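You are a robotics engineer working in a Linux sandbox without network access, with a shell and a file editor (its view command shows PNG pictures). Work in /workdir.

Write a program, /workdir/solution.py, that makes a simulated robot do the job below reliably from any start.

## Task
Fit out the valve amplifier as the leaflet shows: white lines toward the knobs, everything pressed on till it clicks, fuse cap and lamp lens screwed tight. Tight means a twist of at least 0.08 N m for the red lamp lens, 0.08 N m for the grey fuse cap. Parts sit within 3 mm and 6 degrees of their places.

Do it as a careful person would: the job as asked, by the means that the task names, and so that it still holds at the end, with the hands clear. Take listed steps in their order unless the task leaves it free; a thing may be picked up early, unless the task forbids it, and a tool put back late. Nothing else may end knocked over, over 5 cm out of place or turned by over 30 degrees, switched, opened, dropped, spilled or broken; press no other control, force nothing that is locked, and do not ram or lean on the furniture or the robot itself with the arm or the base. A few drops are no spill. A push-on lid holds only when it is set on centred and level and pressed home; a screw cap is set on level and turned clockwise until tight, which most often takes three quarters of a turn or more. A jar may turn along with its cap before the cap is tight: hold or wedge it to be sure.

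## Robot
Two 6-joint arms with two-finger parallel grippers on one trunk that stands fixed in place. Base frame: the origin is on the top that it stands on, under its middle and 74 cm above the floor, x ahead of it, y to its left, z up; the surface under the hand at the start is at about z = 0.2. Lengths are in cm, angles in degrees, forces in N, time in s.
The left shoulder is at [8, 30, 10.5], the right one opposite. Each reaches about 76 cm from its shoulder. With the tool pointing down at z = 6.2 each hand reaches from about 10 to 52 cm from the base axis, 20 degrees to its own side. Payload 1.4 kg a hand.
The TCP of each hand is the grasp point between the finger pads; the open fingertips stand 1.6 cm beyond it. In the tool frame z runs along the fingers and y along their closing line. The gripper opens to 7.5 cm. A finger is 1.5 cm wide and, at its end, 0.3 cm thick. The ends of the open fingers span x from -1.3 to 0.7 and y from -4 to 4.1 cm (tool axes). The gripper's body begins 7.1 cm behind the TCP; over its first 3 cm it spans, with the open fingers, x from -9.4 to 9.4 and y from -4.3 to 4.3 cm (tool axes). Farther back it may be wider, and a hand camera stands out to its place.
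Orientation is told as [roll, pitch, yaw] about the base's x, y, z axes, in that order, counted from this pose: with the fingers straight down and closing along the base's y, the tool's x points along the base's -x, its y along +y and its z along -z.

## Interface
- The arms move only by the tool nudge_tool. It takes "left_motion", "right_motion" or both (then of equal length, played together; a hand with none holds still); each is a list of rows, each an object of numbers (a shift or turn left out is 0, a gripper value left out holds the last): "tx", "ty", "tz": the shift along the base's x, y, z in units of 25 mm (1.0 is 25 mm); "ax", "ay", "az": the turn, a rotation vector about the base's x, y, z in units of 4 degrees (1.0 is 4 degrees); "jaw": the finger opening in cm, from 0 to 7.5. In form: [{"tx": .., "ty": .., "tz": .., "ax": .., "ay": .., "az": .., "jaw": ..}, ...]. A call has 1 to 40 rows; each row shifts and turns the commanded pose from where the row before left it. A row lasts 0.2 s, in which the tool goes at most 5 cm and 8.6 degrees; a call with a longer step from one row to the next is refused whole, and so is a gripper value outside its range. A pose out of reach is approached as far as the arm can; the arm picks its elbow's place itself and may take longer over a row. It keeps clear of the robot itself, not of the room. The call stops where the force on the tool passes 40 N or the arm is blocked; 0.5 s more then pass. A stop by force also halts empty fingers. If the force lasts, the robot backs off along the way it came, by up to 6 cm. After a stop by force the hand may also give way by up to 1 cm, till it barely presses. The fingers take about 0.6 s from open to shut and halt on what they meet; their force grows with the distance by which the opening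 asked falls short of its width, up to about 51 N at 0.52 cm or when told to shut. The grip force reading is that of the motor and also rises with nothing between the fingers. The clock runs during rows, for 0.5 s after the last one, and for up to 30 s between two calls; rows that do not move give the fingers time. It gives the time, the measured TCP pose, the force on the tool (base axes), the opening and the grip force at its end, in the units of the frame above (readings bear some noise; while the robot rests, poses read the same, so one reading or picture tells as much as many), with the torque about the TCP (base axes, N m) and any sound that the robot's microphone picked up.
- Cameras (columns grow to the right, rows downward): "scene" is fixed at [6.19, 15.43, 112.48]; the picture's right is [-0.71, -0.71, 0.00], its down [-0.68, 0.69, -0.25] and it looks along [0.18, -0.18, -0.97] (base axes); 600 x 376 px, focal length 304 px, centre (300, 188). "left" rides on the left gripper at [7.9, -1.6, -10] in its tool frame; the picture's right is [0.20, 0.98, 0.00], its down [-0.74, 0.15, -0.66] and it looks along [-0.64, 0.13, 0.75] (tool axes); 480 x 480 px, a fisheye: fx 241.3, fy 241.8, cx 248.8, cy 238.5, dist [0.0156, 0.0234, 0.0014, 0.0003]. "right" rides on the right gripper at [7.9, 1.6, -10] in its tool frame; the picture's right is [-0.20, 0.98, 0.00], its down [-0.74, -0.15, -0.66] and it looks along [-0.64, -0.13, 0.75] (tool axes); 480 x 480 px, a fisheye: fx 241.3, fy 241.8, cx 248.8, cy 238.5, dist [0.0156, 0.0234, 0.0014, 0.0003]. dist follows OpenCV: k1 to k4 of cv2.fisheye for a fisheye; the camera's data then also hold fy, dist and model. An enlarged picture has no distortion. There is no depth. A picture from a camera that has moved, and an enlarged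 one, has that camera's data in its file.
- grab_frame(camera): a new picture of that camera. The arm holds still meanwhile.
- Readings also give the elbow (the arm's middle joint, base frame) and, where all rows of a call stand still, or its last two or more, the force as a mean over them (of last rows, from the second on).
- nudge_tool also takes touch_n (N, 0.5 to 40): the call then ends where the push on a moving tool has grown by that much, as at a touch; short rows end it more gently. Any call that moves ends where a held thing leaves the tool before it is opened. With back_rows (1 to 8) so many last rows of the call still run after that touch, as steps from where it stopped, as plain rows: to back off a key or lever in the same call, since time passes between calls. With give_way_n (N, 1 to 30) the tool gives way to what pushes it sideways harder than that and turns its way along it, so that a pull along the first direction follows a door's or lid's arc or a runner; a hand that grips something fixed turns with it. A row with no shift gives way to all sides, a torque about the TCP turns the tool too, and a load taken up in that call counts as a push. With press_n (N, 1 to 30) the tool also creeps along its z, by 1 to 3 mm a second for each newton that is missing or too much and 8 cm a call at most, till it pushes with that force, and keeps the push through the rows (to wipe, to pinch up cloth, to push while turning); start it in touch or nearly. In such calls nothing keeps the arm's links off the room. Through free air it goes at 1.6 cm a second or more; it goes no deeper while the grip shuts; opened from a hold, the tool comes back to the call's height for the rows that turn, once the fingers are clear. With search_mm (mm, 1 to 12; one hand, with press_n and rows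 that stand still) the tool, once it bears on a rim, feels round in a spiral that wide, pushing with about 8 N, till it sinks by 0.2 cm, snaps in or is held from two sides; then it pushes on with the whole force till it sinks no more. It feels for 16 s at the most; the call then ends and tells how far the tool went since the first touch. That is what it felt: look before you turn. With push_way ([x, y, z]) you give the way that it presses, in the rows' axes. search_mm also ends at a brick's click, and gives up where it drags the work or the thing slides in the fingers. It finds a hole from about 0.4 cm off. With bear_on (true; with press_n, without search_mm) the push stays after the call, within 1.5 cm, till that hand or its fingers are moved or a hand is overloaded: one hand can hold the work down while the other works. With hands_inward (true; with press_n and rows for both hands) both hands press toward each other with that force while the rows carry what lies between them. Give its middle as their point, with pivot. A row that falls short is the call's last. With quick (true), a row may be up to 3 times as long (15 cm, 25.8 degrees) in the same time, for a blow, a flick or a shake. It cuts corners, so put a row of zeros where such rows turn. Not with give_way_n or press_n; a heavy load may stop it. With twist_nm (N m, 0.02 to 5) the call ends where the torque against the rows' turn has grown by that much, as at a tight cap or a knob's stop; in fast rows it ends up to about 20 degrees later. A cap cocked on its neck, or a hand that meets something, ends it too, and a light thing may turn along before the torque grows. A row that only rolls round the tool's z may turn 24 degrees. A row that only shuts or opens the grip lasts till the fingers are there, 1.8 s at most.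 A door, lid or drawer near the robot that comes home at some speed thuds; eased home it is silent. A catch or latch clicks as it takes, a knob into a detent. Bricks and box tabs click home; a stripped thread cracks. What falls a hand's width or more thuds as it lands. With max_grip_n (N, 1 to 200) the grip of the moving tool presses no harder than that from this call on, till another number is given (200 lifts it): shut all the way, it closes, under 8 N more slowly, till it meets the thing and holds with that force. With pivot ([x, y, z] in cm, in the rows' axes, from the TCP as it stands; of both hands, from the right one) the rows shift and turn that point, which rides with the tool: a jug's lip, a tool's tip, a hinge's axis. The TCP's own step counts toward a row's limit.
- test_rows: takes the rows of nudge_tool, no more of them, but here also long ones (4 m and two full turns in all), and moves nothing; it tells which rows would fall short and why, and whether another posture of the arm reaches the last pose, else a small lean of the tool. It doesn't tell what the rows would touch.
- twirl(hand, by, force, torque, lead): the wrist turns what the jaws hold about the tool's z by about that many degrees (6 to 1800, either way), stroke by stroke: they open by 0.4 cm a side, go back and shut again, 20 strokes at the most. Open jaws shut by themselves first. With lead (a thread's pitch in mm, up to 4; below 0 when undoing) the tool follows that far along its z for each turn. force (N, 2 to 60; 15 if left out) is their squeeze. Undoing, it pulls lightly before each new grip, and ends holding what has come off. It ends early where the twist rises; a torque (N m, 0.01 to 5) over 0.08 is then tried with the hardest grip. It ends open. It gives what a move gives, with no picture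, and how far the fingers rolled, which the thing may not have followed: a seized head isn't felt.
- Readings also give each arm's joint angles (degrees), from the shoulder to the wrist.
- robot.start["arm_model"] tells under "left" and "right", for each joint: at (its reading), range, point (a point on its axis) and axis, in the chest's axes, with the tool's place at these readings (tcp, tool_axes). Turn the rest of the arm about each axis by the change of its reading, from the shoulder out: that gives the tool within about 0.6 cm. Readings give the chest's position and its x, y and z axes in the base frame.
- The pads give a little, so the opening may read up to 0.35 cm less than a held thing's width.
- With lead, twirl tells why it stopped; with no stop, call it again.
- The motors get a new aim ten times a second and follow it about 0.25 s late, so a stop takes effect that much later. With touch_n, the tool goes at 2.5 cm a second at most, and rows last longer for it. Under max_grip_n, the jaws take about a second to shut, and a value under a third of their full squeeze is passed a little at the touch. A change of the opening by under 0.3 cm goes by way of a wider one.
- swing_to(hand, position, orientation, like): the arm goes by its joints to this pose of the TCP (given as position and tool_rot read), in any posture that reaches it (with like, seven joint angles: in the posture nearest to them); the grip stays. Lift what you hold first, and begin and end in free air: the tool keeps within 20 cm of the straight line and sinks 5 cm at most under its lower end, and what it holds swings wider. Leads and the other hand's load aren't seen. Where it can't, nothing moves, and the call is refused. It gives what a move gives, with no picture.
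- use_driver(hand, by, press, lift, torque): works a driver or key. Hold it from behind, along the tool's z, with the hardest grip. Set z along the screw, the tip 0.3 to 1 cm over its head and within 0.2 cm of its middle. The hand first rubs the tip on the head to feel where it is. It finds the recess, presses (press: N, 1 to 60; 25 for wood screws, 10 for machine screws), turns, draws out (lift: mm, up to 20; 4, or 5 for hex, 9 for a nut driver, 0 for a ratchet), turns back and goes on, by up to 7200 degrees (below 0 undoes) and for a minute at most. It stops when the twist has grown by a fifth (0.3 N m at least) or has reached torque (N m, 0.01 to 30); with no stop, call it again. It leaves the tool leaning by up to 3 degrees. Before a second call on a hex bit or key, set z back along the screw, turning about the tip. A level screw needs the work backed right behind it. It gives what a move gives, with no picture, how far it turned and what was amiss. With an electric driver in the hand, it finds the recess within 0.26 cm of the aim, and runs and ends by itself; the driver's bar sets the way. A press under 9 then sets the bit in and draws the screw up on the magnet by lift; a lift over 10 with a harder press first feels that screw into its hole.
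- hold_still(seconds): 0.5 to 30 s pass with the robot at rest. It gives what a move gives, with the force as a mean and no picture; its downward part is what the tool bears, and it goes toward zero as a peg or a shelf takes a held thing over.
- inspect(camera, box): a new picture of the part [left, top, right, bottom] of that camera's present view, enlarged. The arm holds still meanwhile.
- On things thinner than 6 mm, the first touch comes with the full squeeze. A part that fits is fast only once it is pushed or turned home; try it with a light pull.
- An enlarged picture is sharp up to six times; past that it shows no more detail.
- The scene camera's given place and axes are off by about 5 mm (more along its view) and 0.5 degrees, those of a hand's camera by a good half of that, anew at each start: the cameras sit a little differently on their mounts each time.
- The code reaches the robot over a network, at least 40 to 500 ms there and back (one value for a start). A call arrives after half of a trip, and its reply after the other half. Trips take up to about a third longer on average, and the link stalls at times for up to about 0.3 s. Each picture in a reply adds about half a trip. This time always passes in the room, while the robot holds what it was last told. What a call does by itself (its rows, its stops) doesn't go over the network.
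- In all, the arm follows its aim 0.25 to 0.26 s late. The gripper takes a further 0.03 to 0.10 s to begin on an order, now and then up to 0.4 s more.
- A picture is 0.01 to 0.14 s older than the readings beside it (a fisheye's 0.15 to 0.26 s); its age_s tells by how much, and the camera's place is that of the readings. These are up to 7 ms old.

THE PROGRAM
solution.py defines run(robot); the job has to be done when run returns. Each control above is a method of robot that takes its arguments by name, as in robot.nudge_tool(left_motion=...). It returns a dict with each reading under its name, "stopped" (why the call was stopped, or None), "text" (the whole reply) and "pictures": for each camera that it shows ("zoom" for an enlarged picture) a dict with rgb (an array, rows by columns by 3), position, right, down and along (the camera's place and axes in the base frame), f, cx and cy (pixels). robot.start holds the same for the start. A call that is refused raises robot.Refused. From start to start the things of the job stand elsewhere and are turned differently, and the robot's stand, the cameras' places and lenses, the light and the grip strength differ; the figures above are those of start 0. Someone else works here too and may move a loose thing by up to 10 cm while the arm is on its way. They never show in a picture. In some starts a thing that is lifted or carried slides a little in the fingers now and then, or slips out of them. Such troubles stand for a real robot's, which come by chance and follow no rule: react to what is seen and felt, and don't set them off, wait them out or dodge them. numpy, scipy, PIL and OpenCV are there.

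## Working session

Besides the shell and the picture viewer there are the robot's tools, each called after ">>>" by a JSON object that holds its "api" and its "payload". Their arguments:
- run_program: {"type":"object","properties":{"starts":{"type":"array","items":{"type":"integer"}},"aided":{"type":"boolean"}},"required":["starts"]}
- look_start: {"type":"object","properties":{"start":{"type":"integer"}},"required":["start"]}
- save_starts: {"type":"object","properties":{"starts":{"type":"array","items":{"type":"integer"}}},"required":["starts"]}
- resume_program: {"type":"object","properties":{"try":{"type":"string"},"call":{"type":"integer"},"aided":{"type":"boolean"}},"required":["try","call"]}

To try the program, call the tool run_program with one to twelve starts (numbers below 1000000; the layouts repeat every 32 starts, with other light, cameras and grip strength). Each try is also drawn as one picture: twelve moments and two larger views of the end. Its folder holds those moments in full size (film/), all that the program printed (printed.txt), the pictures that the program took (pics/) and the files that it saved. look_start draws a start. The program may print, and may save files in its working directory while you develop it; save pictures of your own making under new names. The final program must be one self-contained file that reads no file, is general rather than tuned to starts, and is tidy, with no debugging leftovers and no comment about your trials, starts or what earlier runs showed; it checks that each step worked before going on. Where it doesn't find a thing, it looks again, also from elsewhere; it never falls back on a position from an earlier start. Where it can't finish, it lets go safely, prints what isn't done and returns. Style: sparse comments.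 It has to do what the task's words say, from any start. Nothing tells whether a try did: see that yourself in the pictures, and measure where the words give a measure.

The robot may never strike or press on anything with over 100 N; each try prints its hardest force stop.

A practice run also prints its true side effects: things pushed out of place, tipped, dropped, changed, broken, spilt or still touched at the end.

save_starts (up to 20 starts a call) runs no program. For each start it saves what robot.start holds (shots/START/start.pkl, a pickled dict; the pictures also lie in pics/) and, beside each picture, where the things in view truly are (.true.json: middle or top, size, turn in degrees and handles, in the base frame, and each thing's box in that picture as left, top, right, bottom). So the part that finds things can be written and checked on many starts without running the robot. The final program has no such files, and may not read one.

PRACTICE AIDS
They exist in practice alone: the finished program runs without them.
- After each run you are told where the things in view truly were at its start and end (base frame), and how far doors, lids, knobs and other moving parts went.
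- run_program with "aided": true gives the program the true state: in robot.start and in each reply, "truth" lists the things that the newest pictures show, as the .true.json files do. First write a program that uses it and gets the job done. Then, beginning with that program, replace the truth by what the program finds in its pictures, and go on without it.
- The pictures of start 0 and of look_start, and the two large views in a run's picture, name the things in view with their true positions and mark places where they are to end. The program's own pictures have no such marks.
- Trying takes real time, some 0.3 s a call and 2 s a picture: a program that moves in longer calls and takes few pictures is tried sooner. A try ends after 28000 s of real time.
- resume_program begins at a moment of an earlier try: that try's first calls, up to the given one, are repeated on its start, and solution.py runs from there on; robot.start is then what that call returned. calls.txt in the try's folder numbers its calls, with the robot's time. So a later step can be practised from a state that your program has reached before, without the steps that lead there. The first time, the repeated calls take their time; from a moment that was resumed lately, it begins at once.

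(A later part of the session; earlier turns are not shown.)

```bash
cd /workdir && cat src/parts.py src/berths.py src/find.py
```

```text
# Colours as log(red / green), log(blue / green) and log brightness, then the spread of each.
BLUE = (-0.35, 0.44, 4.35, 0.13, 0.13, 0.4)
RED = (0.9, -0.19, 4.05, 0.22, 0.1, 0.4)
SCARLET = (1.1, -0.17, 4.4, 0.35, 0.1, 0.5)
BROWN = (0.35, -0.3, 4.05, 0.07, 0.1, 0.3)
BLACK = (0.0, -0.13, 3.65, 0.12, 0.12, 0.25)
GREY = (-0.01, -0.1, 4.3, 0.05, 0.06, 0.27)
MIRROR = (-0.02, -0.06, 4.48, 0.035, 0.045, 0.25)
SILVER = (-0.01, -0.04, 5.05, 0.03, 0.04, 0.4)
BRASS = (0.1, -0.48, 4.8, 0.04, 0.08, 0.5)
CREAM = (0.03, -0.23, 4.55, 0.06, 0.06, 0.35)


class Kind:
    """A sort of part. Its frame has z along its axis, from its foot, and x toward its white line.

    body: stretches (s, s, radius); grips: heights at which to hold it; line: (s, s, radius) of the white line;
    skin: rings (colour, s, radius, axial share of the normal, radius of what lies beside it);
    sketch: the edges that show from afar; slant: of its axis when it lies; doubt: how easily other things pass for it."""

    slant = doubt = 0.0

    def __init__(self, name, body, grips, shape, skin, line=None, sketch=None):
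        self.name, self.body, self.grips, self.shape, self.line = name, body, grips, shape, line
        self.length, self.radius = body[-1][1], max(r for _, _, r in body)
        self.standoff = min(self.length - grips[0], 3.2) + 2.6
        self.balls = np.array([(0, 0, s, r) for a, b, r in body for s in
                               np.linspace(min(a + 0.8 * r, (a + b) / 2), max(b - 0.8 * r, (a + b) / 2), math.ceil((b - a) / r))])
        spots = []
        for colour, s, r, lean, beside in skin:
            for angle in (45, 135, 225, 315) if lean else (-35, -12, 12, 35):
                way, out = spin(2, angle)[:, 0], spin(2, angle if lean else math.copysign(90, angle))[:, 0]
                spots.append((s * UP + r * way, lean * UP + math.sqrt(1 - lean ** 2) * way, s * UP + beside * out, colour[:3], colour[3:]))
        colours = [ring[0] for ring in skin]
        patches = np.float32([[colour == each for each in dict.fromkeys(colours)] for colour in colours]).repeat(4, 0)
        self.skin, self.patches, self.sketch = np.float32(spots).swapaxes(0, 1), patches / patches.sum(0), sketch or shape


def valve(name, colour, bulb, grips, glass, dome):
    top = bulb[-1][1]
    crown = [v for a in np.radians([0, 12, 25, 40, 55, 70]) for v in (top - 1.15 * (1 - math.sin(a)), dome * math.cos(a))]
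    rings, flanks = [(1.4, 1.5, 1.5), (3.4, 1.5, 1), (top - 1.15, dome, 0.3)], [(1.5, 1.5, 1.5, 3.3, 1.5), (1, *crown)]
    opaque = [(1.4, 3.4, 1.5), (top - 1.15, top - 0.6, dome - 0.11), (4.3, top - 2, 1.15)]
    shape = Shape(rings + [(4.3, 1.2, 0.5), (top - 2, 1.2, 0.3)], flanks + [glass], opaque)
    sketch = Shape(rings, flanks + [(0.7, 4.4, 1.05, top - 2, 1.05)], opaque)
    skin = [(colour, 1.9, 1.5, 0, 2.1), (colour, 2.9, 1.5, 0, 2.1), (GREY, 4.9, 1.15, 0, 1.9), (GREY, top - 2.6, 1.15, 0, 1.9),
            (MIRROR, top - 0.8, dome - 0.1, 0, 2.1), (MIRROR, top - 0.3, 0.95, 0.85, 2.1)]
    return Kind(name, [(0, 1.4, 1.0), (1.4, 3.4, 1.5)] + bulb, grips, shape, skin, (1.65, 3.15, 1.53), sketch)


def button(name, radius, height, grip, side, top):
    shape = Shape([(0, radius - 0.01, 1), (height, radius - 0.09, 1)], [(1, 0, radius, height - 0.1, radius)],
                  [(0, height - 0.1, radius - 0.01)])
    skin = [(top, height, r, 1, radius + 0.4) for r in (0.2, radius - 0.4)] + [(side, height / 2, radius, 0, radius + 0.5)]
    return Kind(name, [(0, height, radius)], (grip,), shape, skin)


CAPACITOR = Kind("blue capacitor", [(0, 1.4, 1.0), (1.4, 2.6, 1.5), (2.6, 8.9, 1.75)], (6.4, 5.0, 7.8),
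                 Shape([(1.4, 1.5, 1), (2.6, 1.72, 1), (8.88, 1.66, 0.6), (8.92, 1.35, 1)],
                       [(1, 1.5, 1.5, 2.5, 1.5), (1, 2.8, 1.75, 8.7, 1.75)], [(1.4, 2.6, 1.5), (2.6, 8.8, 1.74), (8, 8.9, 1.65)]),
                 [(BLUE, 3.3, 1.75, 0, 2.3), (BLUE, 8.2, 1.75, 0, 2.3), (BLUE, 8.9, 1.55, 1, 2.3), (BLACK, 1.9, 1.5, 0, 2.1),
                  (SILVER, 8.9, 0.8, 1, 1.55)], (3.2, 8.3, 1.78))
SMALL = valve("small red valve", RED, [(3.4, 7.8, 1.4)], (5.0, 5.9), (0.5, 3.6, 1.43, 6.6, 1.43), 1.42)
TALL = valve("tall black valve", BLACK, [(3.4, 10.0, 1.65)], (6.8, 5.4, 8.1), (0.5, 4.2, 1.65, 8.6, 1.65), 1.62)
BIG = valve("big brown valve", BROWN, [(3.4, 5.5, 1.8), (5.5, 8.9, 2.2), (8.9, 11.6, 1.6)], (7.7,),
            (0.4, 3.6, 1.45, 5, 1.78, 7.2, 2.2, 8, 2.2, 8.6, 2.05, 9.8, 1.5), 1.5)
CAN = Kind("screening can", [(0, 8.5, 1.9)], (6.4, 7.4),
           Shape([(0, 1.92, 1), (8.5, 1.7, 1), (8.5, 0.78, 1)], [(1, 0, 1.92, 1, 1.92, 1.2, 1.88, 8.1, 1.88)],
                 [(0, 8.2, 1.88), (8, 8.5, 1.7)]),
           [(SILVER, 8.5, 1.25, 1, 2.3), (SILVER, 8.5, 1.25, 1, 0.2), (GREY, 7.0, 1.9, 0, 2.5)])
FUSE = Kind("fuse", [(0, 3.2, 0.3)], (2.9,),
            Shape([(3.2, 0.27, 1), (2.6, 0.31, 0.5), (0.6, 0.31, 0.5), (0, 0.27, 1)], [(1, 0, 0.305, 3.2, 0.305)], [(0, 3.2, 0.3)]),
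            [(SILVER, 1.0, 0.3, 0, 0.8), (SILVER, 2.3, 0.3, 0, 0.8), (SILVER, 3.2, 0.05, 1, 0.7)])
CAP = button("grey fuse cap", 1.1, 2.3, 1.6, GREY, SILVER)
LENS = button("red lamp lens", 1.13, 1.9, 1.4, RED, SCARLET)
BIG_KNOB = button("big cream knob", 1.58, 2.0, 1.35, CREAM, BRASS)
KNOB = button("small black knob", 1.09, 2.0, 1.35, BLACK, BRASS)
BIG.slant, CAP.doubt = 6.0, 0.1
PAD = np.array([-0.2, 0.0, 1.0])  # the point of the tool that is laid on a part's axis


def grasp_poses(turn, tilt, height):
    """Tool poses in a part's frame. At turn 0 the camera is on the white line's side; tilt lowers the camera."""
    turn, tilt, height = np.broadcast_arrays(turn, tilt, height)
    G = np.zeros(turn.shape + (4, 4))
    G[..., :3, :3] = spin(2, turn + 180) @ spin(1, -tilt) @ TOOL_DOWN
    G[..., :3, 3] = height[..., None] * UP - G[..., :3, :3] @ PAD
    G[..., 3, 3] = 1
    return G


class Berth:
    """Where a part belongs: its foot when home, how far above that it first touches, and a mark to aim by."""

    def __init__(self, name, kind, mark, place, rise, entry, hold="click"):
        self.name, self.kind, self.mark, self.place, self.entry, self.hold = name, kind, mark, place, entry, hold
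        self.T = pose(spin(2, 180), place + rise * UP)


PIN_HOLE = Shape([(0, 0.16, 0.6)], [], [(-2, -1, 0.01)])
SOCKET = Cluster([(Shape([(-1.5, 1.65, 0.4), (-0.12, 1.65, 0.7), (0, 1.53, 0.7), (0, 0.43, 1)], [(0.7, -1.5, 1.65, -0.12, 1.65)],
                         [(-1.5, -0.12, 1.65), (-0.2, 0, 1.53)]), np.zeros(3))]
                 + [(PIN_HOLE, 0.875 * spin(2, 22.5 + 45 * k)[:, 0]) for k in range(8)])
SHAFT = Shape([(0.2, 0.3, 1), (1.33, 0.3, 1), (1.5, 0.13, 1)], [(1, 0.2, 0.3, 1.33, 0.3)], [(0, 1.33, 0.3)])
LAMP = Shape([(0, 0.75, 1), (0.92, 0.75, 1), (1.08, 0.6, 1), (1.08, 0.4, 1)], [(1, 0, 0.75, 0.92, 0.75)],
             [(0, 0.92, 0.75), (0.9, 1.08, 0.6), (1, 1.35, 0.4)])
HOLDER = Shape([(0, 0.73, 1), (2.1, 0.73, 1), (2.2, 0.65, 0.4), (2.2, 0.45, 0.4), (2.1, 0.35, 1)], [(1, 0, 0.73, 2.1, 0.73)],
               [(0, 2.1, 0.73)])
LEAFLET = ([Berth("rear socket %d" % (k + 1), CAPACITOR, SOCKET, SOCKETS[5 + k], -1.37, 1.37) for k in (0, 1)]
           + [Berth("socket %d" % (k + 1), SMALL, SOCKET, SOCKETS[k], -1.37, 1.37) for k in (0, 1)]
           + [Berth("socket %d" % (k + 1), CAN, SMALL.shape, SOCKETS[k] - 1.37 * UP, -0.1, 7.9) for k in (0, 1)]
           + [Berth("socket %d" % (k + 1), kind, SOCKET, SOCKETS[k], -1.37, 1.37) for k, kind in ((2, BIG), (3, BIG), (4, TALL))]
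           + [Berth("the fuse holder", FUSE, HOLDER, FRONT[4], 0.05, 2.15, "rest"),
              Berth("the lamp", LENS, LAMP, FRONT[3], 0.37, 1.1, "screw"),
              Berth("the fuse holder", CAP, HOLDER, FRONT[4], 1.68, 1.57, "screw")]
           + [Berth("the %s shaft" % name, kind, SHAFT, FRONT[k], 0.35, 1.15)
              for k, (name, kind) in enumerate((("volume", BIG_KNOB), ("bass", KNOB), ("treble", KNOB)))])


def wrap(angle):
    return (angle + 180) % 360 - 180


def raised(T, height):
    return pose(p=height * UP) @ T


class Part:
    """One part: its pose, if known, and the sides on which its white line may yet be."""

    def __init__(self, kind):
        self.kind, self.fitted = kind, False
        self.forget()

    def forget(self):
        self.T, self.berth, self.views = None, None, []
        self.unseen = np.full(360, self.kind.line is not None)

    @property
    def middle(self):
        return apply(self.T, self.kind.length / 2 * UP)

    @property
    def upright(self):
        return self.T[2, 2] > 0.9

    def solids(self, T=None):
        T = self.T if T is None else T
        return [Solid(T @ pose(p=(0, 0, (a + b) / 2)), (r, (b - a) / 2)) for a, b, r in self.kind.body]

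    def find_line(self, views, T):
        """The pose turned so that its x points to the white line, or else to where that most likely is."""
        if not self.kind.line:
            return T, True
        turn, bare = white_line(self.kind, views, T)
        if turn is not None:
            self.unseen[:] = False
            return T @ pose(spin(2, turn)), True
        if self.unseen.any() or bare[0]:
            self.unseen = self.unseen & ~bare if (self.unseen & ~bare).any() else ~bare
            turn = int(np.argmax(np.cos(np.radians(np.arange(360)[:, None] - np.flatnonzero(self.unseen))).sum(1) + 999 * self.unseen))
            self.unseen, T = np.roll(self.unseen, -turn), T @ pose(spin(2, turn))
        return T, False


def features(view, blur):
    """For each pixel: its colour as in the colour table, and the doubled direction of its edge."""
    tone = np.log(cv2.GaussianBlur(view.rgb.astype(np.float32), (0, 0), max(0.5 * blur, 0.7)) + 12)
    gx, gy = (cv2.Sobel(tone, -1, k, 1 - k) * max(blur, 1.4) / 8 for k in (1, 0))
    xx, yy, xy = (gx * gx).sum(-1), (gy * gy).sum(-1), (gx * gy).sum(-1)
    edge = cv2.GaussianBlur(np.dstack([xx - yy, 2 * xy, xx + yy]), (0, 0), max(0.6 * blur, 0.7))
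    colour = tone @ np.float32([(1, 0, 1 / 3), (-1, -1, 1 / 3), (0, 1, 1 / 3)])
    return colour, edge[..., :2] / (edge[..., 2:] + 0.02)


def edge_fit(kind, foot, axis, view, maps, shown):
    """For N poses, the weighted fit of all four sides of the outline to the edges in one view, and the weight."""
    eye = view.eye.astype(np.float32)
    spacing = min(0.9, 0.25 * kind.length)
    P, across, weight = kind.sketch.outline(foot, axis, eye, spacing)
    uv = view.project(P)
    u, v = np.moveaxis(view.project(P + 0.002 * np.cross(across, eye - P)) - uv, -1, 0)
    edge = view.read(uv, maps[1])
    fit = (edge[..., 0] * (v * v - u * u) - 2 * edge[..., 1] * u * v) / (u * u + v * v + 1e-9)
    weight = weight * shown(P, uv) / weight.sum(1, keepdims=True)
    _, _, angle, slope, side, _ = kind.sketch.table(spacing)
    angle = np.where(side == 0, angle, side * (math.pi / 2 - np.arctan(slope)))
    sides = np.maximum(np.cos(angle[:, None] - np.arange(4) * math.pi / 2), 0) ** 2
    each = (np.maximum((fit * weight) @ sides, 0) + 0.006) / (weight @ sides + 0.03)
    return np.stack([4 / (1 / (each + 0.08)).sum(1) * weight.sum(1), weight.sum(1)])[..., None]


def colour_fit(kind, foot, axis, view, maps, shown):
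    """For N poses, how well each of the part's colours shows and stands out in one view, weighted, and the weights."""
    spot, normal, beside, tint, spread = kind.skin
    R, out, high = facing(foot, axis, view.eye.astype(np.float32))
    p = spot.T[:, None]
    d = np.stack([out, 0 * out, high]) - p
    P = foot[:, None] + spot @ R
    uv = view.project(P)
    square = (d * normal.T[:, None]).sum(0) / np.hypot(d[0], d[2])
    weight = np.clip(2 * square - 0.3, 0, 1) * ~kind.shape.hidden(p, d) * shown(P, uv)
    colour = view.read(uv, maps[0])
    fit = 1 / (1 + ((((colour - tint) / spread) ** 2).sum(-1) / 4.5) ** 2)
    fit = np.maximum(fit, 0.4 * normal[:, 2] * (colour[..., 2] > 5.25))
    change = (colour - view.read(view.project(foot[:, None] + beside @ R), maps[0])) ** 2 @ np.float32((120, 120, 25))
    return np.stack([fit * weight * change / (change + 1), weight]) @ kind.patches


def gather(fit, sets, views, blur):
    """Sums a fit over the views that show each pose; sets are (kind, middles, axes)."""
    sums = [np.zeros((2, len(middle), kind.patches.shape[1]), np.float32) for kind, middle, _ in sets]
    for view in views:
        maps = None
        for (kind, middle, axis), total in zip(sets, sums):
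            top = middle + 0.8 * kind.radius * UP
            seen = np.flatnonzero(view.inside(view.project(top)) & (view.scale(top) > 4))
            _, first, back = np.unique(np.rint(top[seen]) @ (1e6, 1e3, 1), return_index=True, return_inverse=True)
            seen = seen[view.sees(top[seen[first]])[back]]
            for at in range(0, len(seen), 1500):
                k = seen[at:at + 1500]
                maps = maps or features(view, blur * np.median(view.scale(middle[seen])))
                foot, up = np.float32([middle[k] - axis[k] * kind.length / 2, axis[k]])
                total[:, k] += fit(kind, foot, up, view, maps, lambda P, uv: view.inside(uv)) / (1 + (view.doubt / blur) ** 2)
    return sums


def colour_score(sums):
    share = sums[1] / (sums[1] + 0.5) + 0.2
    share[:, 0] = 1.2
    return np.exp(1.6 * (np.log((sums[0] + 0.025) / (sums[1] + 0.1)) * share).sum(1) / share.sum(1))


def edge_score(sums):
    return np.sqrt(sums[0, :, 0] / (sums[1, :, 0] + 0.35))


def likeness(kind, T, views, shifts):
    """How much like a part of this kind the views look at a pose: over 0.2 for most that are one."""
    colours, edges = np.zeros((2, 1, 1)), np.zeros((2, 1, 1))
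    for view, shift in zip(views, shifts):
        foot, axis = np.float32([[T[:3, 3] + shift], [T[:3, 2]]])
        scale = min(14 / min(kind.radius, 1), view.scale(foot[0]))
        patch = view.patch(foot[0] + axis[0] * kind.length / 2, 0.6 * kind.length + 2, scale)
        given = kind, foot, axis, patch, features(patch, 2.0), lambda P, uv: view.sees(P)
        colours, edges = colours + colour_fit(*given), edges + edge_fit(*given)
    return float(colour_score(colours)[0] * edge_score(edges)[0])


def ground(P):
    """Height of the table, the rack or the chassis under each point."""
    x, y = np.abs(P[..., 0]), P[..., 1]
    return np.where((x < 11.5) & (abs(y) < 16), DECK, np.where((x < 12.7) & (y > 20) & (y < 32.4), RACK_TOP, MAT / 2))


def resting_poses(kind, cells, step, lying):
    """Middles and axes of a part at rest about the cells of a 2 cm grid."""
    count = round(2 / step)
    fine = np.array([(i, j, 0) for i in range(count) for j in range(count)]) * 2 / count - (1 - 1 / count, 1 - 1 / count, 0)
    P = (cells[:, None] + fine).reshape(-1, 3)
    floor = ground(P)
    if not lying:
        P[:, 2] = np.where((floor == RACK_TOP) & (kind.length > 3) & (kind is not CAN), 0.6 if kind.line else MAT, floor) + kind.length / 2
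        return P, np.tile(UP, (len(P), 1))
    P[:, 2] = floor + kind.radius
    turns = spin(2, np.linspace(0, 360, max(12, round(2.4 * kind.length / step)), endpoint=False))
    middle, axis = np.repeat(P, len(turns), 0), np.tile(turns[:, :, 0], (len(P), 1))
    rise = ground(middle + 0.4 * kind.length * axis) - ground(middle - 0.4 * kind.length * axis)
    axis = unit(axis + np.clip(rise * 2 / kind.length, -1.2, 1.2)[:, None] * UP)
    middle[:, 2] = np.where(rise == 0, middle[:, 2], 0.9 + np.abs(axis[:, 2]) * kind.length / 2)
    return middle, axis


def propose(wanted, views, cells):
    """Rough poses of parts among the cells, as (kind, pose); wanted are (kind, lying)."""
    rough = []
    for coarse, step in ((False, 0.5), (True, 1.0)):
        sets = [(kind, *resting_poses(kind, cells, step, lying)) for kind, lying in wanted if (lying and kind.length > 4) == coarse]
        colours = [colour_score(sums) for sums in gather(colour_fit, sets, views, 0.5 * step)]
        picks = [np.argsort(-score)[:8000] for score in colours]
        sets = [(kind, middle[k], axis[k]) for (kind, middle, axis), k in zip(sets, picks)]
        for (kind, middle, axis), colour, k, edges in zip(sets, colours, picks, gather(edge_fit, sets, views, 0.5 * step)):
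            score = colour[k] * edge_score(edges)
            least = 0.15 * score.max()
            for _ in range(8):
                k = score.argmax()
                if score[k] > least:
                    rough.append((kind, pose(frame(axis[k]), middle[k] - axis[k] * kind.length / 2)))
                score[(np.linalg.norm(middle - middle[k], axis=1) < 1.3 + 0.15 * kind.length) & (axis @ axis[k] > 0.6)] = 0
    return rough


def at_rest(kind, T, aside, up=0.3, turn=3.0):
    """What is known of a part that rests about so many cm from a pose."""
    middle = pose(p=(0, 0, kind.length / 2))
    turn = turn * np.array((1, 1, 0.3) if abs(T[2, 2]) > 0.9 else (2, 2, 2.7))
    known = near(T @ middle, (aside, aside, up), turn)
    return lambda X: known(X @ middle)


def examine(kind, T, views):
    """Refines a rough pose in the views that show it best; gives its likeness and the pose."""
    spots = apply(T, kind.balls[:, :3]) + 0.7 * kind.radius * UP
    worth = np.array([view.sees(spots).mean() * min(view.scale(spots[0]) - 4, 10) / (1 + view.doubt) for view in views])
    views = [views[k] for k in np.argsort(-worth)[:4] if worth[k] > 0.3 * worth.max()]
    if worth.max() < 1:
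        return 0.0, T
    T, _, shifts = align(kind.sketch, views, T, at_rest(kind, T, 0.4), (1.2, 0.5), 0.3 * min(kind.radius, 1))
    return likeness(kind, T, views, shifts), T


def overlap(kind, T, other, U):
    gaps = np.linalg.norm(apply(T, kind.balls[:, :3])[:, None] - apply(U, other.balls[:, :3]), axis=-1)
    return (gaps < 0.8 * (kind.balls[:, 3:] + other.balls[:, 3])).any()
```

```bash
cd /workdir && cat src/station.py src/plan.py src/scout.py
```

```text
BLANKET = box((-45, -70, 0), (40, 70, 12.5))  # all that parts not yet found may take up


def work_area():
    """Places on the table where loose parts may be."""
    P = lattice(np.array([-0.5, 1.0, 0.0]), (34, 47), 2.0).reshape(-1, 3)
    P[:, 2] = ground(P) + 1.4
    return P[np.hypot(P[:, 0], P[:, 1]) < 53]


class Station:
    """The robot at its bench: where things are, how to get about and how to look."""

    def __init__(self, robot):
        self.robot, self.rng = robot, np.random.default_rng(1)
        self.arms = [Arm(robot, hand) for hand in SIDE]
        self.scene = View(robot.start["pictures"]["scene"])
        self.fixed, self.studs, self.parts = [], stud_solids(), [Part(berth.kind) for berth in LEAFLET]
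        self.unknown, self.way_out = [BLANKET], None

    def other(self, arm):
        return self.arms[arm is self.arms[0]]

    def things(self, but=None):
        return self.fixed + self.studs + [s for part in self.parts if part is not but and part.T is not None for s in part.solids()]

    def room(self, arm, q, solids=None, most=6.0, **hand):
        """Clearance of an arm in each of the postures q."""
        if not len(q):
            return np.zeros(0)
        P, radii = arm.balls(q, **hand)
        if solids is None:
            solids = self.things() + self.unknown + self.other(arm).solids()
        return np.minimum(clearance(P, radii, solids, most), (P[..., 2] - radii).min(1) - MAT)

    def go(self, arm, q, jaw=None):
        arm.jaw = arm.jaw if jaw is None else jaw
        solids = self.things() + self.unknown + self.other(arm).solids()
        arm.travel(route(arm.q, q, lambda via: self.room(arm, via, solids), self.rng), jaw)

    def park(self, arm):
        if np.abs(arm.q - arm.parked).max() > 5:
            self.go(arm, arm.parked)

    def stand_clear(self):
        """Raises the arms and swings them out of the scene camera's way."""
        bench = lattice(np.array([35.0, -5, 6]), (15, 36), 3.0).reshape(-1, 3)
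        for arm in self.arms:
            parks = RAISED + np.outer((75, 95, 115, 135), (SIDE[arm.hand], 0, 0, 0, 0, 0))
            arm.parked = max(parks, key=lambda q: in_sight(bench, self.scene.eye, arm.solids(q=q)).mean() - abs(q[0]) / 1500)
            here = fk(arm.hand, arm.q)
            q, margin = ik(arm.hand, np.array([nudged(here, np.array([0, 0, 12, 0, -lean, 0])) for lean in range(20, 65, 5)]))
            arm.travel([arm.q, q[np.argmax(np.minimum(margin, 3))], RAISED, arm.parked])

    def overlook(self, place=None, half=None):
        """A picture of the scene camera: all of it, or enlarged about a place."""
        scene = self.scene
        if place is None:
            view = View(self.robot.grab_frame(camera="scene")["pictures"]["scene"], scene.T)
        else:
            whole = np.array(scene.rgb.shape[1::-1])
            size = whole * np.clip(half * scene.scale(place) / whole[1], 1 / 12, 0.49)
            uv = np.clip(scene.project(place), size, whole - size)
            frame_box = [float(v) for v in np.clip(np.r_[uv - size, uv + size], 0, np.tile(whole, 2))]
            view = View(self.robot.inspect(camera="scene", box=frame_box)["pictures"]["zoom"], scene.T)
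        view.screens, view.doubt = self.fixed + self.arms[0].solids(5.0) + self.arms[1].solids(5.0), 0.07
        return view

    def look(self, arm, place, half):
        view = arm.look(place, half)
        view.screens = self.fixed + arm.fingers() + arm.solids(5.0)[:2] + self.other(arm).solids(5.0)
        return view

    def find_chassis(self):
        """Places the scene camera and the robot in the bench frame, if the sockets show."""
        scene = self.scene
        for guess in guess_chassis(View(self.robot.grab_frame(camera="scene")["pictures"]["scene"]))[:10]:
            scene.T = inv(guess) @ scene.told
            view = self.overlook(SOCKETS.mean(0), 15)
            told = view.T
            seen = sight_sockets(view, SOCKETS, 2.0, (3, 3))
            if seen and len(seen[0]) >= 5:
                break
        else:
            return False

        def shift(x):
            return pose(spin(2, x[8]), (x[6], x[7], 0))

        def misfit(x):
            pixels = view.project(seen[0], nudged(shift(x) @ told, x)) - seen[1]
            return np.r_[pixels.ravel() / 0.1, x / (0.5, 0.5, 0.8, 0.4, 0.4, 0.4, 20, 20, 20)]
        x = least_squares(misfit, np.zeros(9)).x
        scene.T = nudged(shift(x) @ scene.T, x)
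        stand = shift(x) @ inv(guess)
        self.fixed = chassis_solids() + bench_solids(stand)
        for arm in self.arms:
            arm.stand = stand
            arm.set_error(arm.error)
        return True

    def postures(self, arm, low, high, count):
        """Random postures with the tool in a box, and the camera's pose in each."""
        rng, T = self.rng, np.tile(np.eye(4), (count, 1, 1))
        T[:, :3, :3] = (spin(2, rng.uniform(-180, 180, count)) @ spin(1, -rng.uniform(0, 55, count))
                        @ spin(2, rng.uniform(-120, 120, count)) @ TOOL_DOWN)
        T[:, :3, 3] = rng.uniform(low, high, (count, 3))
        q, margin = arm.joints_for(T)
        return q[margin > 6], T[margin > 6]

    def calibrate(self, arm, count=8):
        """Learns an arm's errors by looking at the empty sockets in postures that differ widely."""
        q, T = self.postures(arm, (-16, -22, 16), (9, 22, 25), 20000)
        eye = (T @ arm.mount)[:, :3, 3]
        seen = arm.faces(T, SOCKETS) & (unit(eye[:, None] - SOCKETS)[..., 2] > 0.6)
        q = q[(seen.sum(1) >= 6) & (eye[:, 0] < 6)][:600]
        q = q[self.room(arm, q) > 3]
        for _ in range(3):
            if len(q) < count:
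                break
            picks = [np.argmin(np.abs(q - np.median(q, 0)).sum(1))]
            while len(picks) < count - len(arm.sights):
                picks.append(np.linalg.norm((q[:, None] - q[picks]) / q.std(0), axis=-1).min(1).argmax())
            todo, q = list(q[picks]), np.delete(q, picks, 0)
            while todo:
                self.go(arm, todo.pop(0))
                arm.wait()
                view = arm.look()
                seen = sight_sockets(view, SOCKETS, 2.8, (1.5, 4))
                if seen:
                    arm.learn(view, seen[0])
                todo.sort(key=lambda goal: np.linalg.norm((goal - arm.q) * EFFORT))
            if len(arm.sights) >= count - 1:
                return
        if len(arm.sights) < 4:
            raise Snag("the %s hand's camera does not find the sockets" % arm.hand)

    def cover(self, look, cells, half):
        """Enlarged pictures from one viewpoint that take in the cells."""
        views, least = [], min(8, len(cells) / 8)
        while len(cells) > least and len(views) < 9:
            beside = np.linalg.norm(cells[:, None] - cells, axis=-1) < 0.9 * half
            group = beside[beside.sum(1).argmax()]
            if group.sum() <= least:
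                break
            views.append(look(cells[group].mean(0) + 2 * UP, half))
            cells = cells[~group & ~(views[-1].sees(cells) & views[-1].sees(cells + 5 * UP))]
        return views

    def survey(self, cells, visits):
        """Pictures that show the cells from several sides."""
        cells = cells[clearance(cells[:, None], np.array([0.4]), self.fixed) > 0]
        scene = self.scene
        scene.screens = self.fixed + self.arms[0].solids(5.0) + self.arms[1].solids(5.0)
        views = self.cover(self.overlook, cells[scene.sees(cells)], 16)
        options = []
        for arm in self.arms:
            q, T = self.postures(arm, cells.min(0) + (-12, -12, 16), cells.max(0) + (8, 12, 30), 5000)
            clear = np.flatnonzero(self.room(arm, q[:260]) > 4)[:120]
            for goal, eye, seen in zip(q[clear], (T[clear] @ arm.mount)[:, :3, 3], arm.faces(T[clear], cells)):
                way = unit(eye - cells)
                worth = seen * np.clip(4 * way[:, 2] - 2, 0, 1) * np.clip((62 - np.linalg.norm(eye - cells, axis=1)) / 20, 0, 1)
                worth[worth > 0] *= in_sight(cells[worth > 0], eye, self.things())
                options.append((arm, goal, way, worth))
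        for _ in range(visits if options else 0):
            seen = np.array([view.sees(cells) for view in views] + [np.zeros(len(cells))])
            ways = np.array([unit(view.eye - cells) for view in views] + [cells])
            need = 0.3 ** (seen / np.maximum((seen * ((ways[:, None] * ways).sum(-1) > 0.97)).sum(1), 1)).sum(0)
            gains = [need * worth * np.clip(8 * (1 - (seen * (ways * way).sum(-1)).max(0)), 0, 1) for _, _, way, worth in options]
            best = int(np.argmax([gain.sum() for gain in gains]))
            arm, goal = options.pop(best)[:2]
            if gains[best].sum() < 0.006 * len(cells) or not options:
                break
            self.reach(arm, goal)
            arm.wait()
            views += self.cover(lambda place, half: self.look(arm, place, half), cells[gains[best] > 0.02], 17)
        return views

    def reach(self, arm, q, jaw=None):
        """Takes an arm to a posture; the other arm makes way if need be."""
        other = self.other(arm)
        if self.room(arm, np.linspace(arm.q, q, 12), other.solids()).min() < 3.5:
            self.park(other)
        try:
            self.go(arm, q, jaw)
        except NoWay:
            self.park(other)
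            self.go(arm, q, jaw)


TURNS = np.arange(-180, 180, 10.0)
TILTS = np.array([-70, -60, -50, -40, -25, -10, 0, 10, 20, 30, 40, 45, 50, 55, 60, 65, 70.0])
OPENINGS = ((2.4, 0.0), (1.3, 1.0), (0.7, 2.5))  # how much wider than a part the fingers open, and what that costs
SPARE_PLACES = np.array([(x, y, 0.0) for x in (-25, -21) for y in range(-28, 29, 4)] + [(x, -26, MAT) for x in range(-8, 9, 4)])
NO_LOAD = np.zeros((0, 4))


def backed(T, distance):
    return T @ pose(p=(0, 0, -distance))


def turned(T, turns):
    """A pose turned about its own z axis by each of the angles."""
    return T @ np.array([pose(R) for R in spin(2, turns)])


def tilt_cost(tilt):
    return np.abs(tilt - 20) / 30 + 2 * (tilt < -15)


def turn_cost(off):
    """What it costs to set a part with a white line down so many degrees askew, to be grasped anew."""
    return np.where(np.abs(off) < 1, 0, np.where(np.abs(off) >= 40, 5 + np.abs(off) / 60, np.inf))


class Planner(Station):
    """Chooses arms, grasps and viewpoints."""

    def obstacles(self, arm, part):
        other = self.other(arm)
        return self.things(part) + other.solids(q=other.parked)

    def effort(self, arm, T, ways, solids, jaw):
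        """What it costs to work at each of the tool poses T and to pass through those of the ways; inf if it can't be done."""
        q, margin = arm.joints_for(np.array([T] + ways))
        margin = np.minimum(margin[0], margin.min(0) + 2)
        room = np.where(margin > 4.5, 2.0, -1.0)
        for each in q:
            ok = room > 0
            room[ok] = np.minimum(room[ok], self.room(arm, each[ok], solids, 2.0, jaw=jaw, load=NO_LOAD))
        cost = np.maximum(20 - margin, 0) / 12 + np.abs(q[0, ..., 4]) / 60 + np.abs(q[0, ..., 5]) / 250 + 2.5 * np.maximum(1.1 - room, 0) ** 3
        return np.where(room > 0, cost, np.inf)

    def pick_costs(self, arm, part, T, jaw):
        ok = (T[..., 2, 2] < -0.3) & (np.abs(T[..., 2, 1]) < 0.45)
        cost, T = np.full(ok.shape, np.inf), T[ok]
        ways = [backed(T, part.kind.standoff), raised(T, 3.0)]
        cost[ok] = self.effort(arm, T, ways, self.obstacles(arm, part), jaw) + 5 * np.abs(T[:, 2, 1])
        return cost

    def place_costs(self, arm, part, berth, T):
        ways = [raised(T, berth.entry + 1.5), backed(T, part.kind.standoff - 0.5)]
        return self.effort(arm, T, ways, self.obstacles(arm, part), 2 * part.kind.radius + 1.2)

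    def plan_grasp(self, part, berth):
        """The cheapest way to bring a part to its berth: (cost, arm, tool pose in the part's frame, jaw)."""
        kind, best = part.kind, (np.inf, None, None, None)
        turn, tilt, grip = np.meshgrid(TURNS, TILTS, np.arange(len(kind.grips)), indexing="ij")
        G = grasp_poses(turn, tilt, np.array(kind.grips)[grip])
        askew = turn_cost(wrap(TURNS[:, None] - TURNS) * bool(kind.line))
        for gap, extra in OPENINGS:
            for arm in self.arms if best[0] > 2 + extra else []:
                jaw = 2 * kind.radius + gap
                pick = self.pick_costs(arm, part, part.T @ G, jaw) + tilt_cost(tilt) + 0.3 * grip + extra
                place, ok = np.full(pick.shape, np.inf), np.isfinite(pick).any(0)
                place[:, ok] = self.place_costs(arm, part, berth, berth.T @ G[:, ok])
                total = pick[:, None] + place + askew[..., None, None]
                i, _, j, k = np.unravel_index(total.argmin(), total.shape)
                if total.min() < best[0]:
                    best = total.min(), arm, G[i, j, k], jaw
        return best

    def rests(self, part, berth, upright):
        """Poses in which a part may be put down on the way, and the cost of taking it on from each."""
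        kind, things = part.kind, self.things(part)
        turns = [np.eye(3)] if upright else spin(2, TURNS[::3]) @ spin(1, -90 + kind.slant)
        high = kind.length / 2 if upright else kind.radius - 0.03 * kind.slant
        P = np.array([pose(R, place + high * UP - R[:, 2] * kind.length / 2) for place in SPARE_PLACES for R in turns])
        P = P[clearance(np.array([apply(T, kind.balls[:, :3]) for T in P]), kind.balls[:, 3], things) > 2.5]
        turn, tilt = np.meshgrid(TURNS[::6], TILTS, indexing="ij")
        onward = np.full(len(P), np.inf)
        for arm in self.arms:
            place = self.place_costs(arm, part, berth, turned(berth.T, TURNS)[:, None] @ grasp_poses(0, TILTS, np.array(kind.grips[0])))
            pick = self.pick_costs(arm, part, P[:, None, None] @ grasp_poses(turn, tilt, np.array(kind.grips[0])), 2 * kind.radius + 2.4)
            onward = np.minimum(onward, (pick.min(1) + place.min(0) + tilt_cost(TILTS)).min(1))
        best = np.argsort(onward)[:min(50, np.isfinite(onward).sum())]
        return P[best], onward[best]

    def plan_rest(self, arm, part, G, rests):
        """The cheapest tool pose for putting down a part that is held by the grasp G, and its cost."""
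        T = rests[0][:, None] @ turned(np.eye(4), TURNS - math.degrees(math.atan2(-G[0, 1], G[1, 1]))) @ G
        cost = self.pick_costs(arm, part, T, 2 * part.kind.radius + 1.6) + rests[1][:, None]
        return (cost.min(), T.reshape(-1, 4, 4)[cost.argmin()]) if cost.size else (np.inf, None)

    def plan_relay(self, part, rests):
        """Like plan_grasp, for bringing a part to one of the rests first."""
        kind, best = part.kind, (np.inf, None, None, None)
        heights = kind.grips if part.upright else np.linspace(0.28, 0.8, 6) * kind.length
        turn, tilt, height = np.meshgrid(TURNS, np.arange(-140, 141, 10.0), heights, indexing="ij")
        G = grasp_poses(turn, tilt, height)
        for arm in self.arms:
            pick = np.array([self.pick_costs(arm, part, part.T @ G, 2 * kind.radius + gap) + extra for gap, extra in OPENINGS])
            pick += np.abs(height - kind.grips[0]) / 2.5
            for flat in np.argsort(pick.min((0, 1)), axis=None)[:14]:
                j, k = np.unravel_index(flat, pick.shape[2:])
                wide, i = np.unravel_index(pick[..., j, k].argmin(), pick.shape[:2])
                if pick[wide, i, j, k] < np.inf:
                    total = 1.5 * pick[wide, i, j, k] + self.plan_rest(arm, part, G[i, j, k], rests)[0] + 2 + 6 * bool(kind.line)
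                    if total < best[0]:
                        best = total, arm, G[i, j, k], 2 * kind.radius + OPENINGS[wide][0]
        return best

    def plan_strokes(self, part, berth):
        """The arm and the tool poses, in clockwise order, of the longest stroke that turns a cap."""
        turn, tilt = np.meshgrid(np.arange(180, -180, -5.0), (0, 10, 15, 20, 25, 30, 40))
        T, best = berth.T @ grasp_poses(turn, tilt, np.array(part.kind.grips[0])), (6, None, None)
        for arm in self.arms:
            cost = self.effort(arm, raised(T, -0.25), [raised(T, 2.0)], self.obstacles(arm, part), 2 * part.kind.radius + 1.6)
            for row, poses in zip(cost, T):
                for limit in (1.5, 2.2, 3.0, 4.0):
                    edges = np.flatnonzero(np.diff(np.r_[0, row < limit, 0]))
                    for a, b in edges.reshape(-1, 2):
                        a, b = max(a, (a + b) // 2 - 15), min(b, (a + b) // 2 + 16)
                        worth = (b - a) * 4 / (1 + limit)
                        if worth > best[0]:
                            best = worth, arm, poses[a:b]
        if best[1] is None:
            raise Snag("no room to turn the " + part.kind.name)
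        return best[1:]

    def viewpoint(self, arms, points, dislike, screens):
        """The arm and posture from which to see the points; dislike rates the directions from them to the camera."""
        place, best = points.mean(0), (np.inf, None, None)
        for arm in arms:
            x, y, _ = place - apply(arm.base, (SHOULDER_X, SIDE[arm.hand] * SHOULDER_Y, 0))
            q = self.rng.uniform((-65, -40, 35, -80, -80, -110), (65, 80, 165, 82, 80, 110), (60000, 6))
            q[:, 0] += np.clip(math.degrees(math.atan2(y, x)), -70, 70)
            q[0] = arm.q
            T = arm.pose_at(q)
            eye = T[:, :3] @ arm.mount[:, 3]
            sight, far = (unit(place - eye)[:, None] @ T[:, :3, :3])[:, 0], np.linalg.norm(place - eye, axis=1)
            ok = (sight @ arm.mount[:3, 2] > 0.73) & (sight[:, 0] > -0.33) & (far > 19) & (far < 56) & (eye[:, 2] > place[2] + 5)
            q, eye = q[ok], eye[ok]
            cost = dislike(unit(eye - place)) + far[ok] / 22 + np.linalg.norm((q - arm.q) * EFFORT, axis=1) / 100
            for solid in screens + self.other(arm).solids(5.5, load=False):
                for point in points:
                    cost[solid.hides(eye, point)] += 2.5
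            order = np.argsort(cost)[:500]
            solids = self.things() + self.other(arm).solids() + [box((-45, -70, 0), (40, 70, 10))] + self.unknown
            order = order[self.room(arm, q[order], solids) > 3]
            if len(order) and cost[order[0]] < best[0]:
                best = cost[order[0]], arm, q[order[0]]
        return best[1:]


def settled(view, shift):
    """The view with its camera so moved that things no longer appear shifted."""
    view = copy.copy(view)
    view.T = pose(p=-shift) @ view.T
    return view


class Scout(Planner):
    """Finds the loose parts and keeps track of them."""

    def close_up(self, part, T, arms, views, screens=()):
        """An enlarged picture of a part from a side that the views lack, or None."""
        kind, axis = part.kind, T[:3, 2]
        middle = apply(T, kind.length / 2 * UP)
        points = apply(T, np.outer((0.3, 0.6), kind.length * UP))
        sides = spin(2, np.flatnonzero(part.unseen)[::6])[:, :, 0] @ T[:3, :3].T

        def dislike(way):
            cost = 3 * np.abs(way[:, 2] - (0.6 if axis[2] > 0.9 else 0.85))
            for view in views:
                cost += 6 * np.maximum(way @ unit(view.eye - middle) - 0.75, 0)
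            if len(sides) and axis[2] > 0.9:
                cost -= 5 * (unit(way * (1, 1, 0)) @ sides.T > 0.6).mean(1)
            return cost
        screens = self.things(part) + list(screens)
        arm, q = self.viewpoint(arms, points, dislike, [s for s in screens if s.distance(points).min() > 0])
        if arm is None:
            return None
        self.reach(arm, q)
        arm.wait()
        view = self.look(arm, middle, 0.55 * kind.length + 2)
        view.screens = view.screens + screens[len(self.fixed):]
        return view

    def identify(self, views, cells, fallen):
        """Gives poses to the missing parts that the views show among the cells."""
        def missing(kind):
            return [part for part in self.parts if part.kind is kind and part.T is None]

        def free(kind, T):
            return not any(overlap(kind, T, part.kind, part.T) for part in self.parts if part.T is not None)
        kinds = dict.fromkeys(part.kind for part in self.parts if part.T is None)
        wanted = [(kind, lying) for kind in kinds for lying in (False, True) if fallen or kind is not FUSE and (kind.line or not lying)]
        rough = propose(wanted, views, cells) + [(FUSE, FUSE_HOLE)] * (FUSE in kinds)
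        found = [(kind, *examine(kind, T, views)) for kind, T in rough if free(kind, T)]
        looks = dict.fromkeys(kinds, 4)
        for kind, score, T in sorted(found, key=lambda each: each[0].doubt - each[1]):
            if not (missing(kind) and free(kind, T) and looks[kind]):
                continue
            part = missing(kind)[0]
            if score - kind.doubt < 0.33:
                looks[kind] -= 1
                view = score > 0.03 and self.close_up(part, T, self.arms, [])
                if not view:
                    continue
                score, T = examine(kind, T, views + [view])
                score = min(score + 0.05, examine(kind, T, [view])[0])
            if score - kind.doubt > 0.18:
                part.T = T

    def search(self, place=None, fallen=True):
        """Looks for the missing parts: about a place first, then all over the bench."""
        cells = work_area()
        cells = cells[apply(inv(self.arms[0].stand), cells)[:, 0] > 1]
        cells = cells[(clearance(cells[:, None], np.zeros(1), self.fixed) > -0.5) & (fallen | (cells[:, 2] < DECK))]
        for radius, visits in ((16, 3), (200, 9))[place is None:]:
            if any(part.T is None for part in self.parts):
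                area = cells if place is None else cells[np.linalg.norm((cells - place)[:, :2], axis=1) < radius]
                for arm in self.arms:
                    self.park(arm)
                self.unknown = [BLANKET]
                try:
                    self.identify(self.survey(area, visits), area, fallen)
                finally:
                    self.unknown = []

    def study(self, part):
        """Takes fresh pictures of a part for its exact pose and its white line."""
        kind, place = part.kind, part.middle
        for arm in self.arms:
            if not (part.berth or in_sight(place[None], self.scene.eye, arm.solids()).all()):
                self.park(arm)
        views = [self.overlook(place, 0.55 * kind.length + 2)]
        views = [view for view in views if view.sees(apply(part.T, kind.balls[:, :3] + kind.radius * part.T[2, :3])).mean() > 0.7]
        enough = views and part.upright and not kind.line and kind is not FUSE
        for _ in range(4):
            view = None if enough else self.close_up(part, part.T, self.arms, views)
            views += [view] if view else []
            T, _, shifts = align(kind.shape, views, part.T, at_rest(kind, part.T, 0.4, 0.15), (1.0, 0.4, 0.15), 0.15)
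            if views and likeness(kind, T, views, shifts) < 0.1:
                raise Gone(part)
            part.T, lined = part.find_line([settled(*each) for each in zip(views, shifts)], T)
            if lined or not part.upright or not view or part.unseen.sum() < 70:
                break
```

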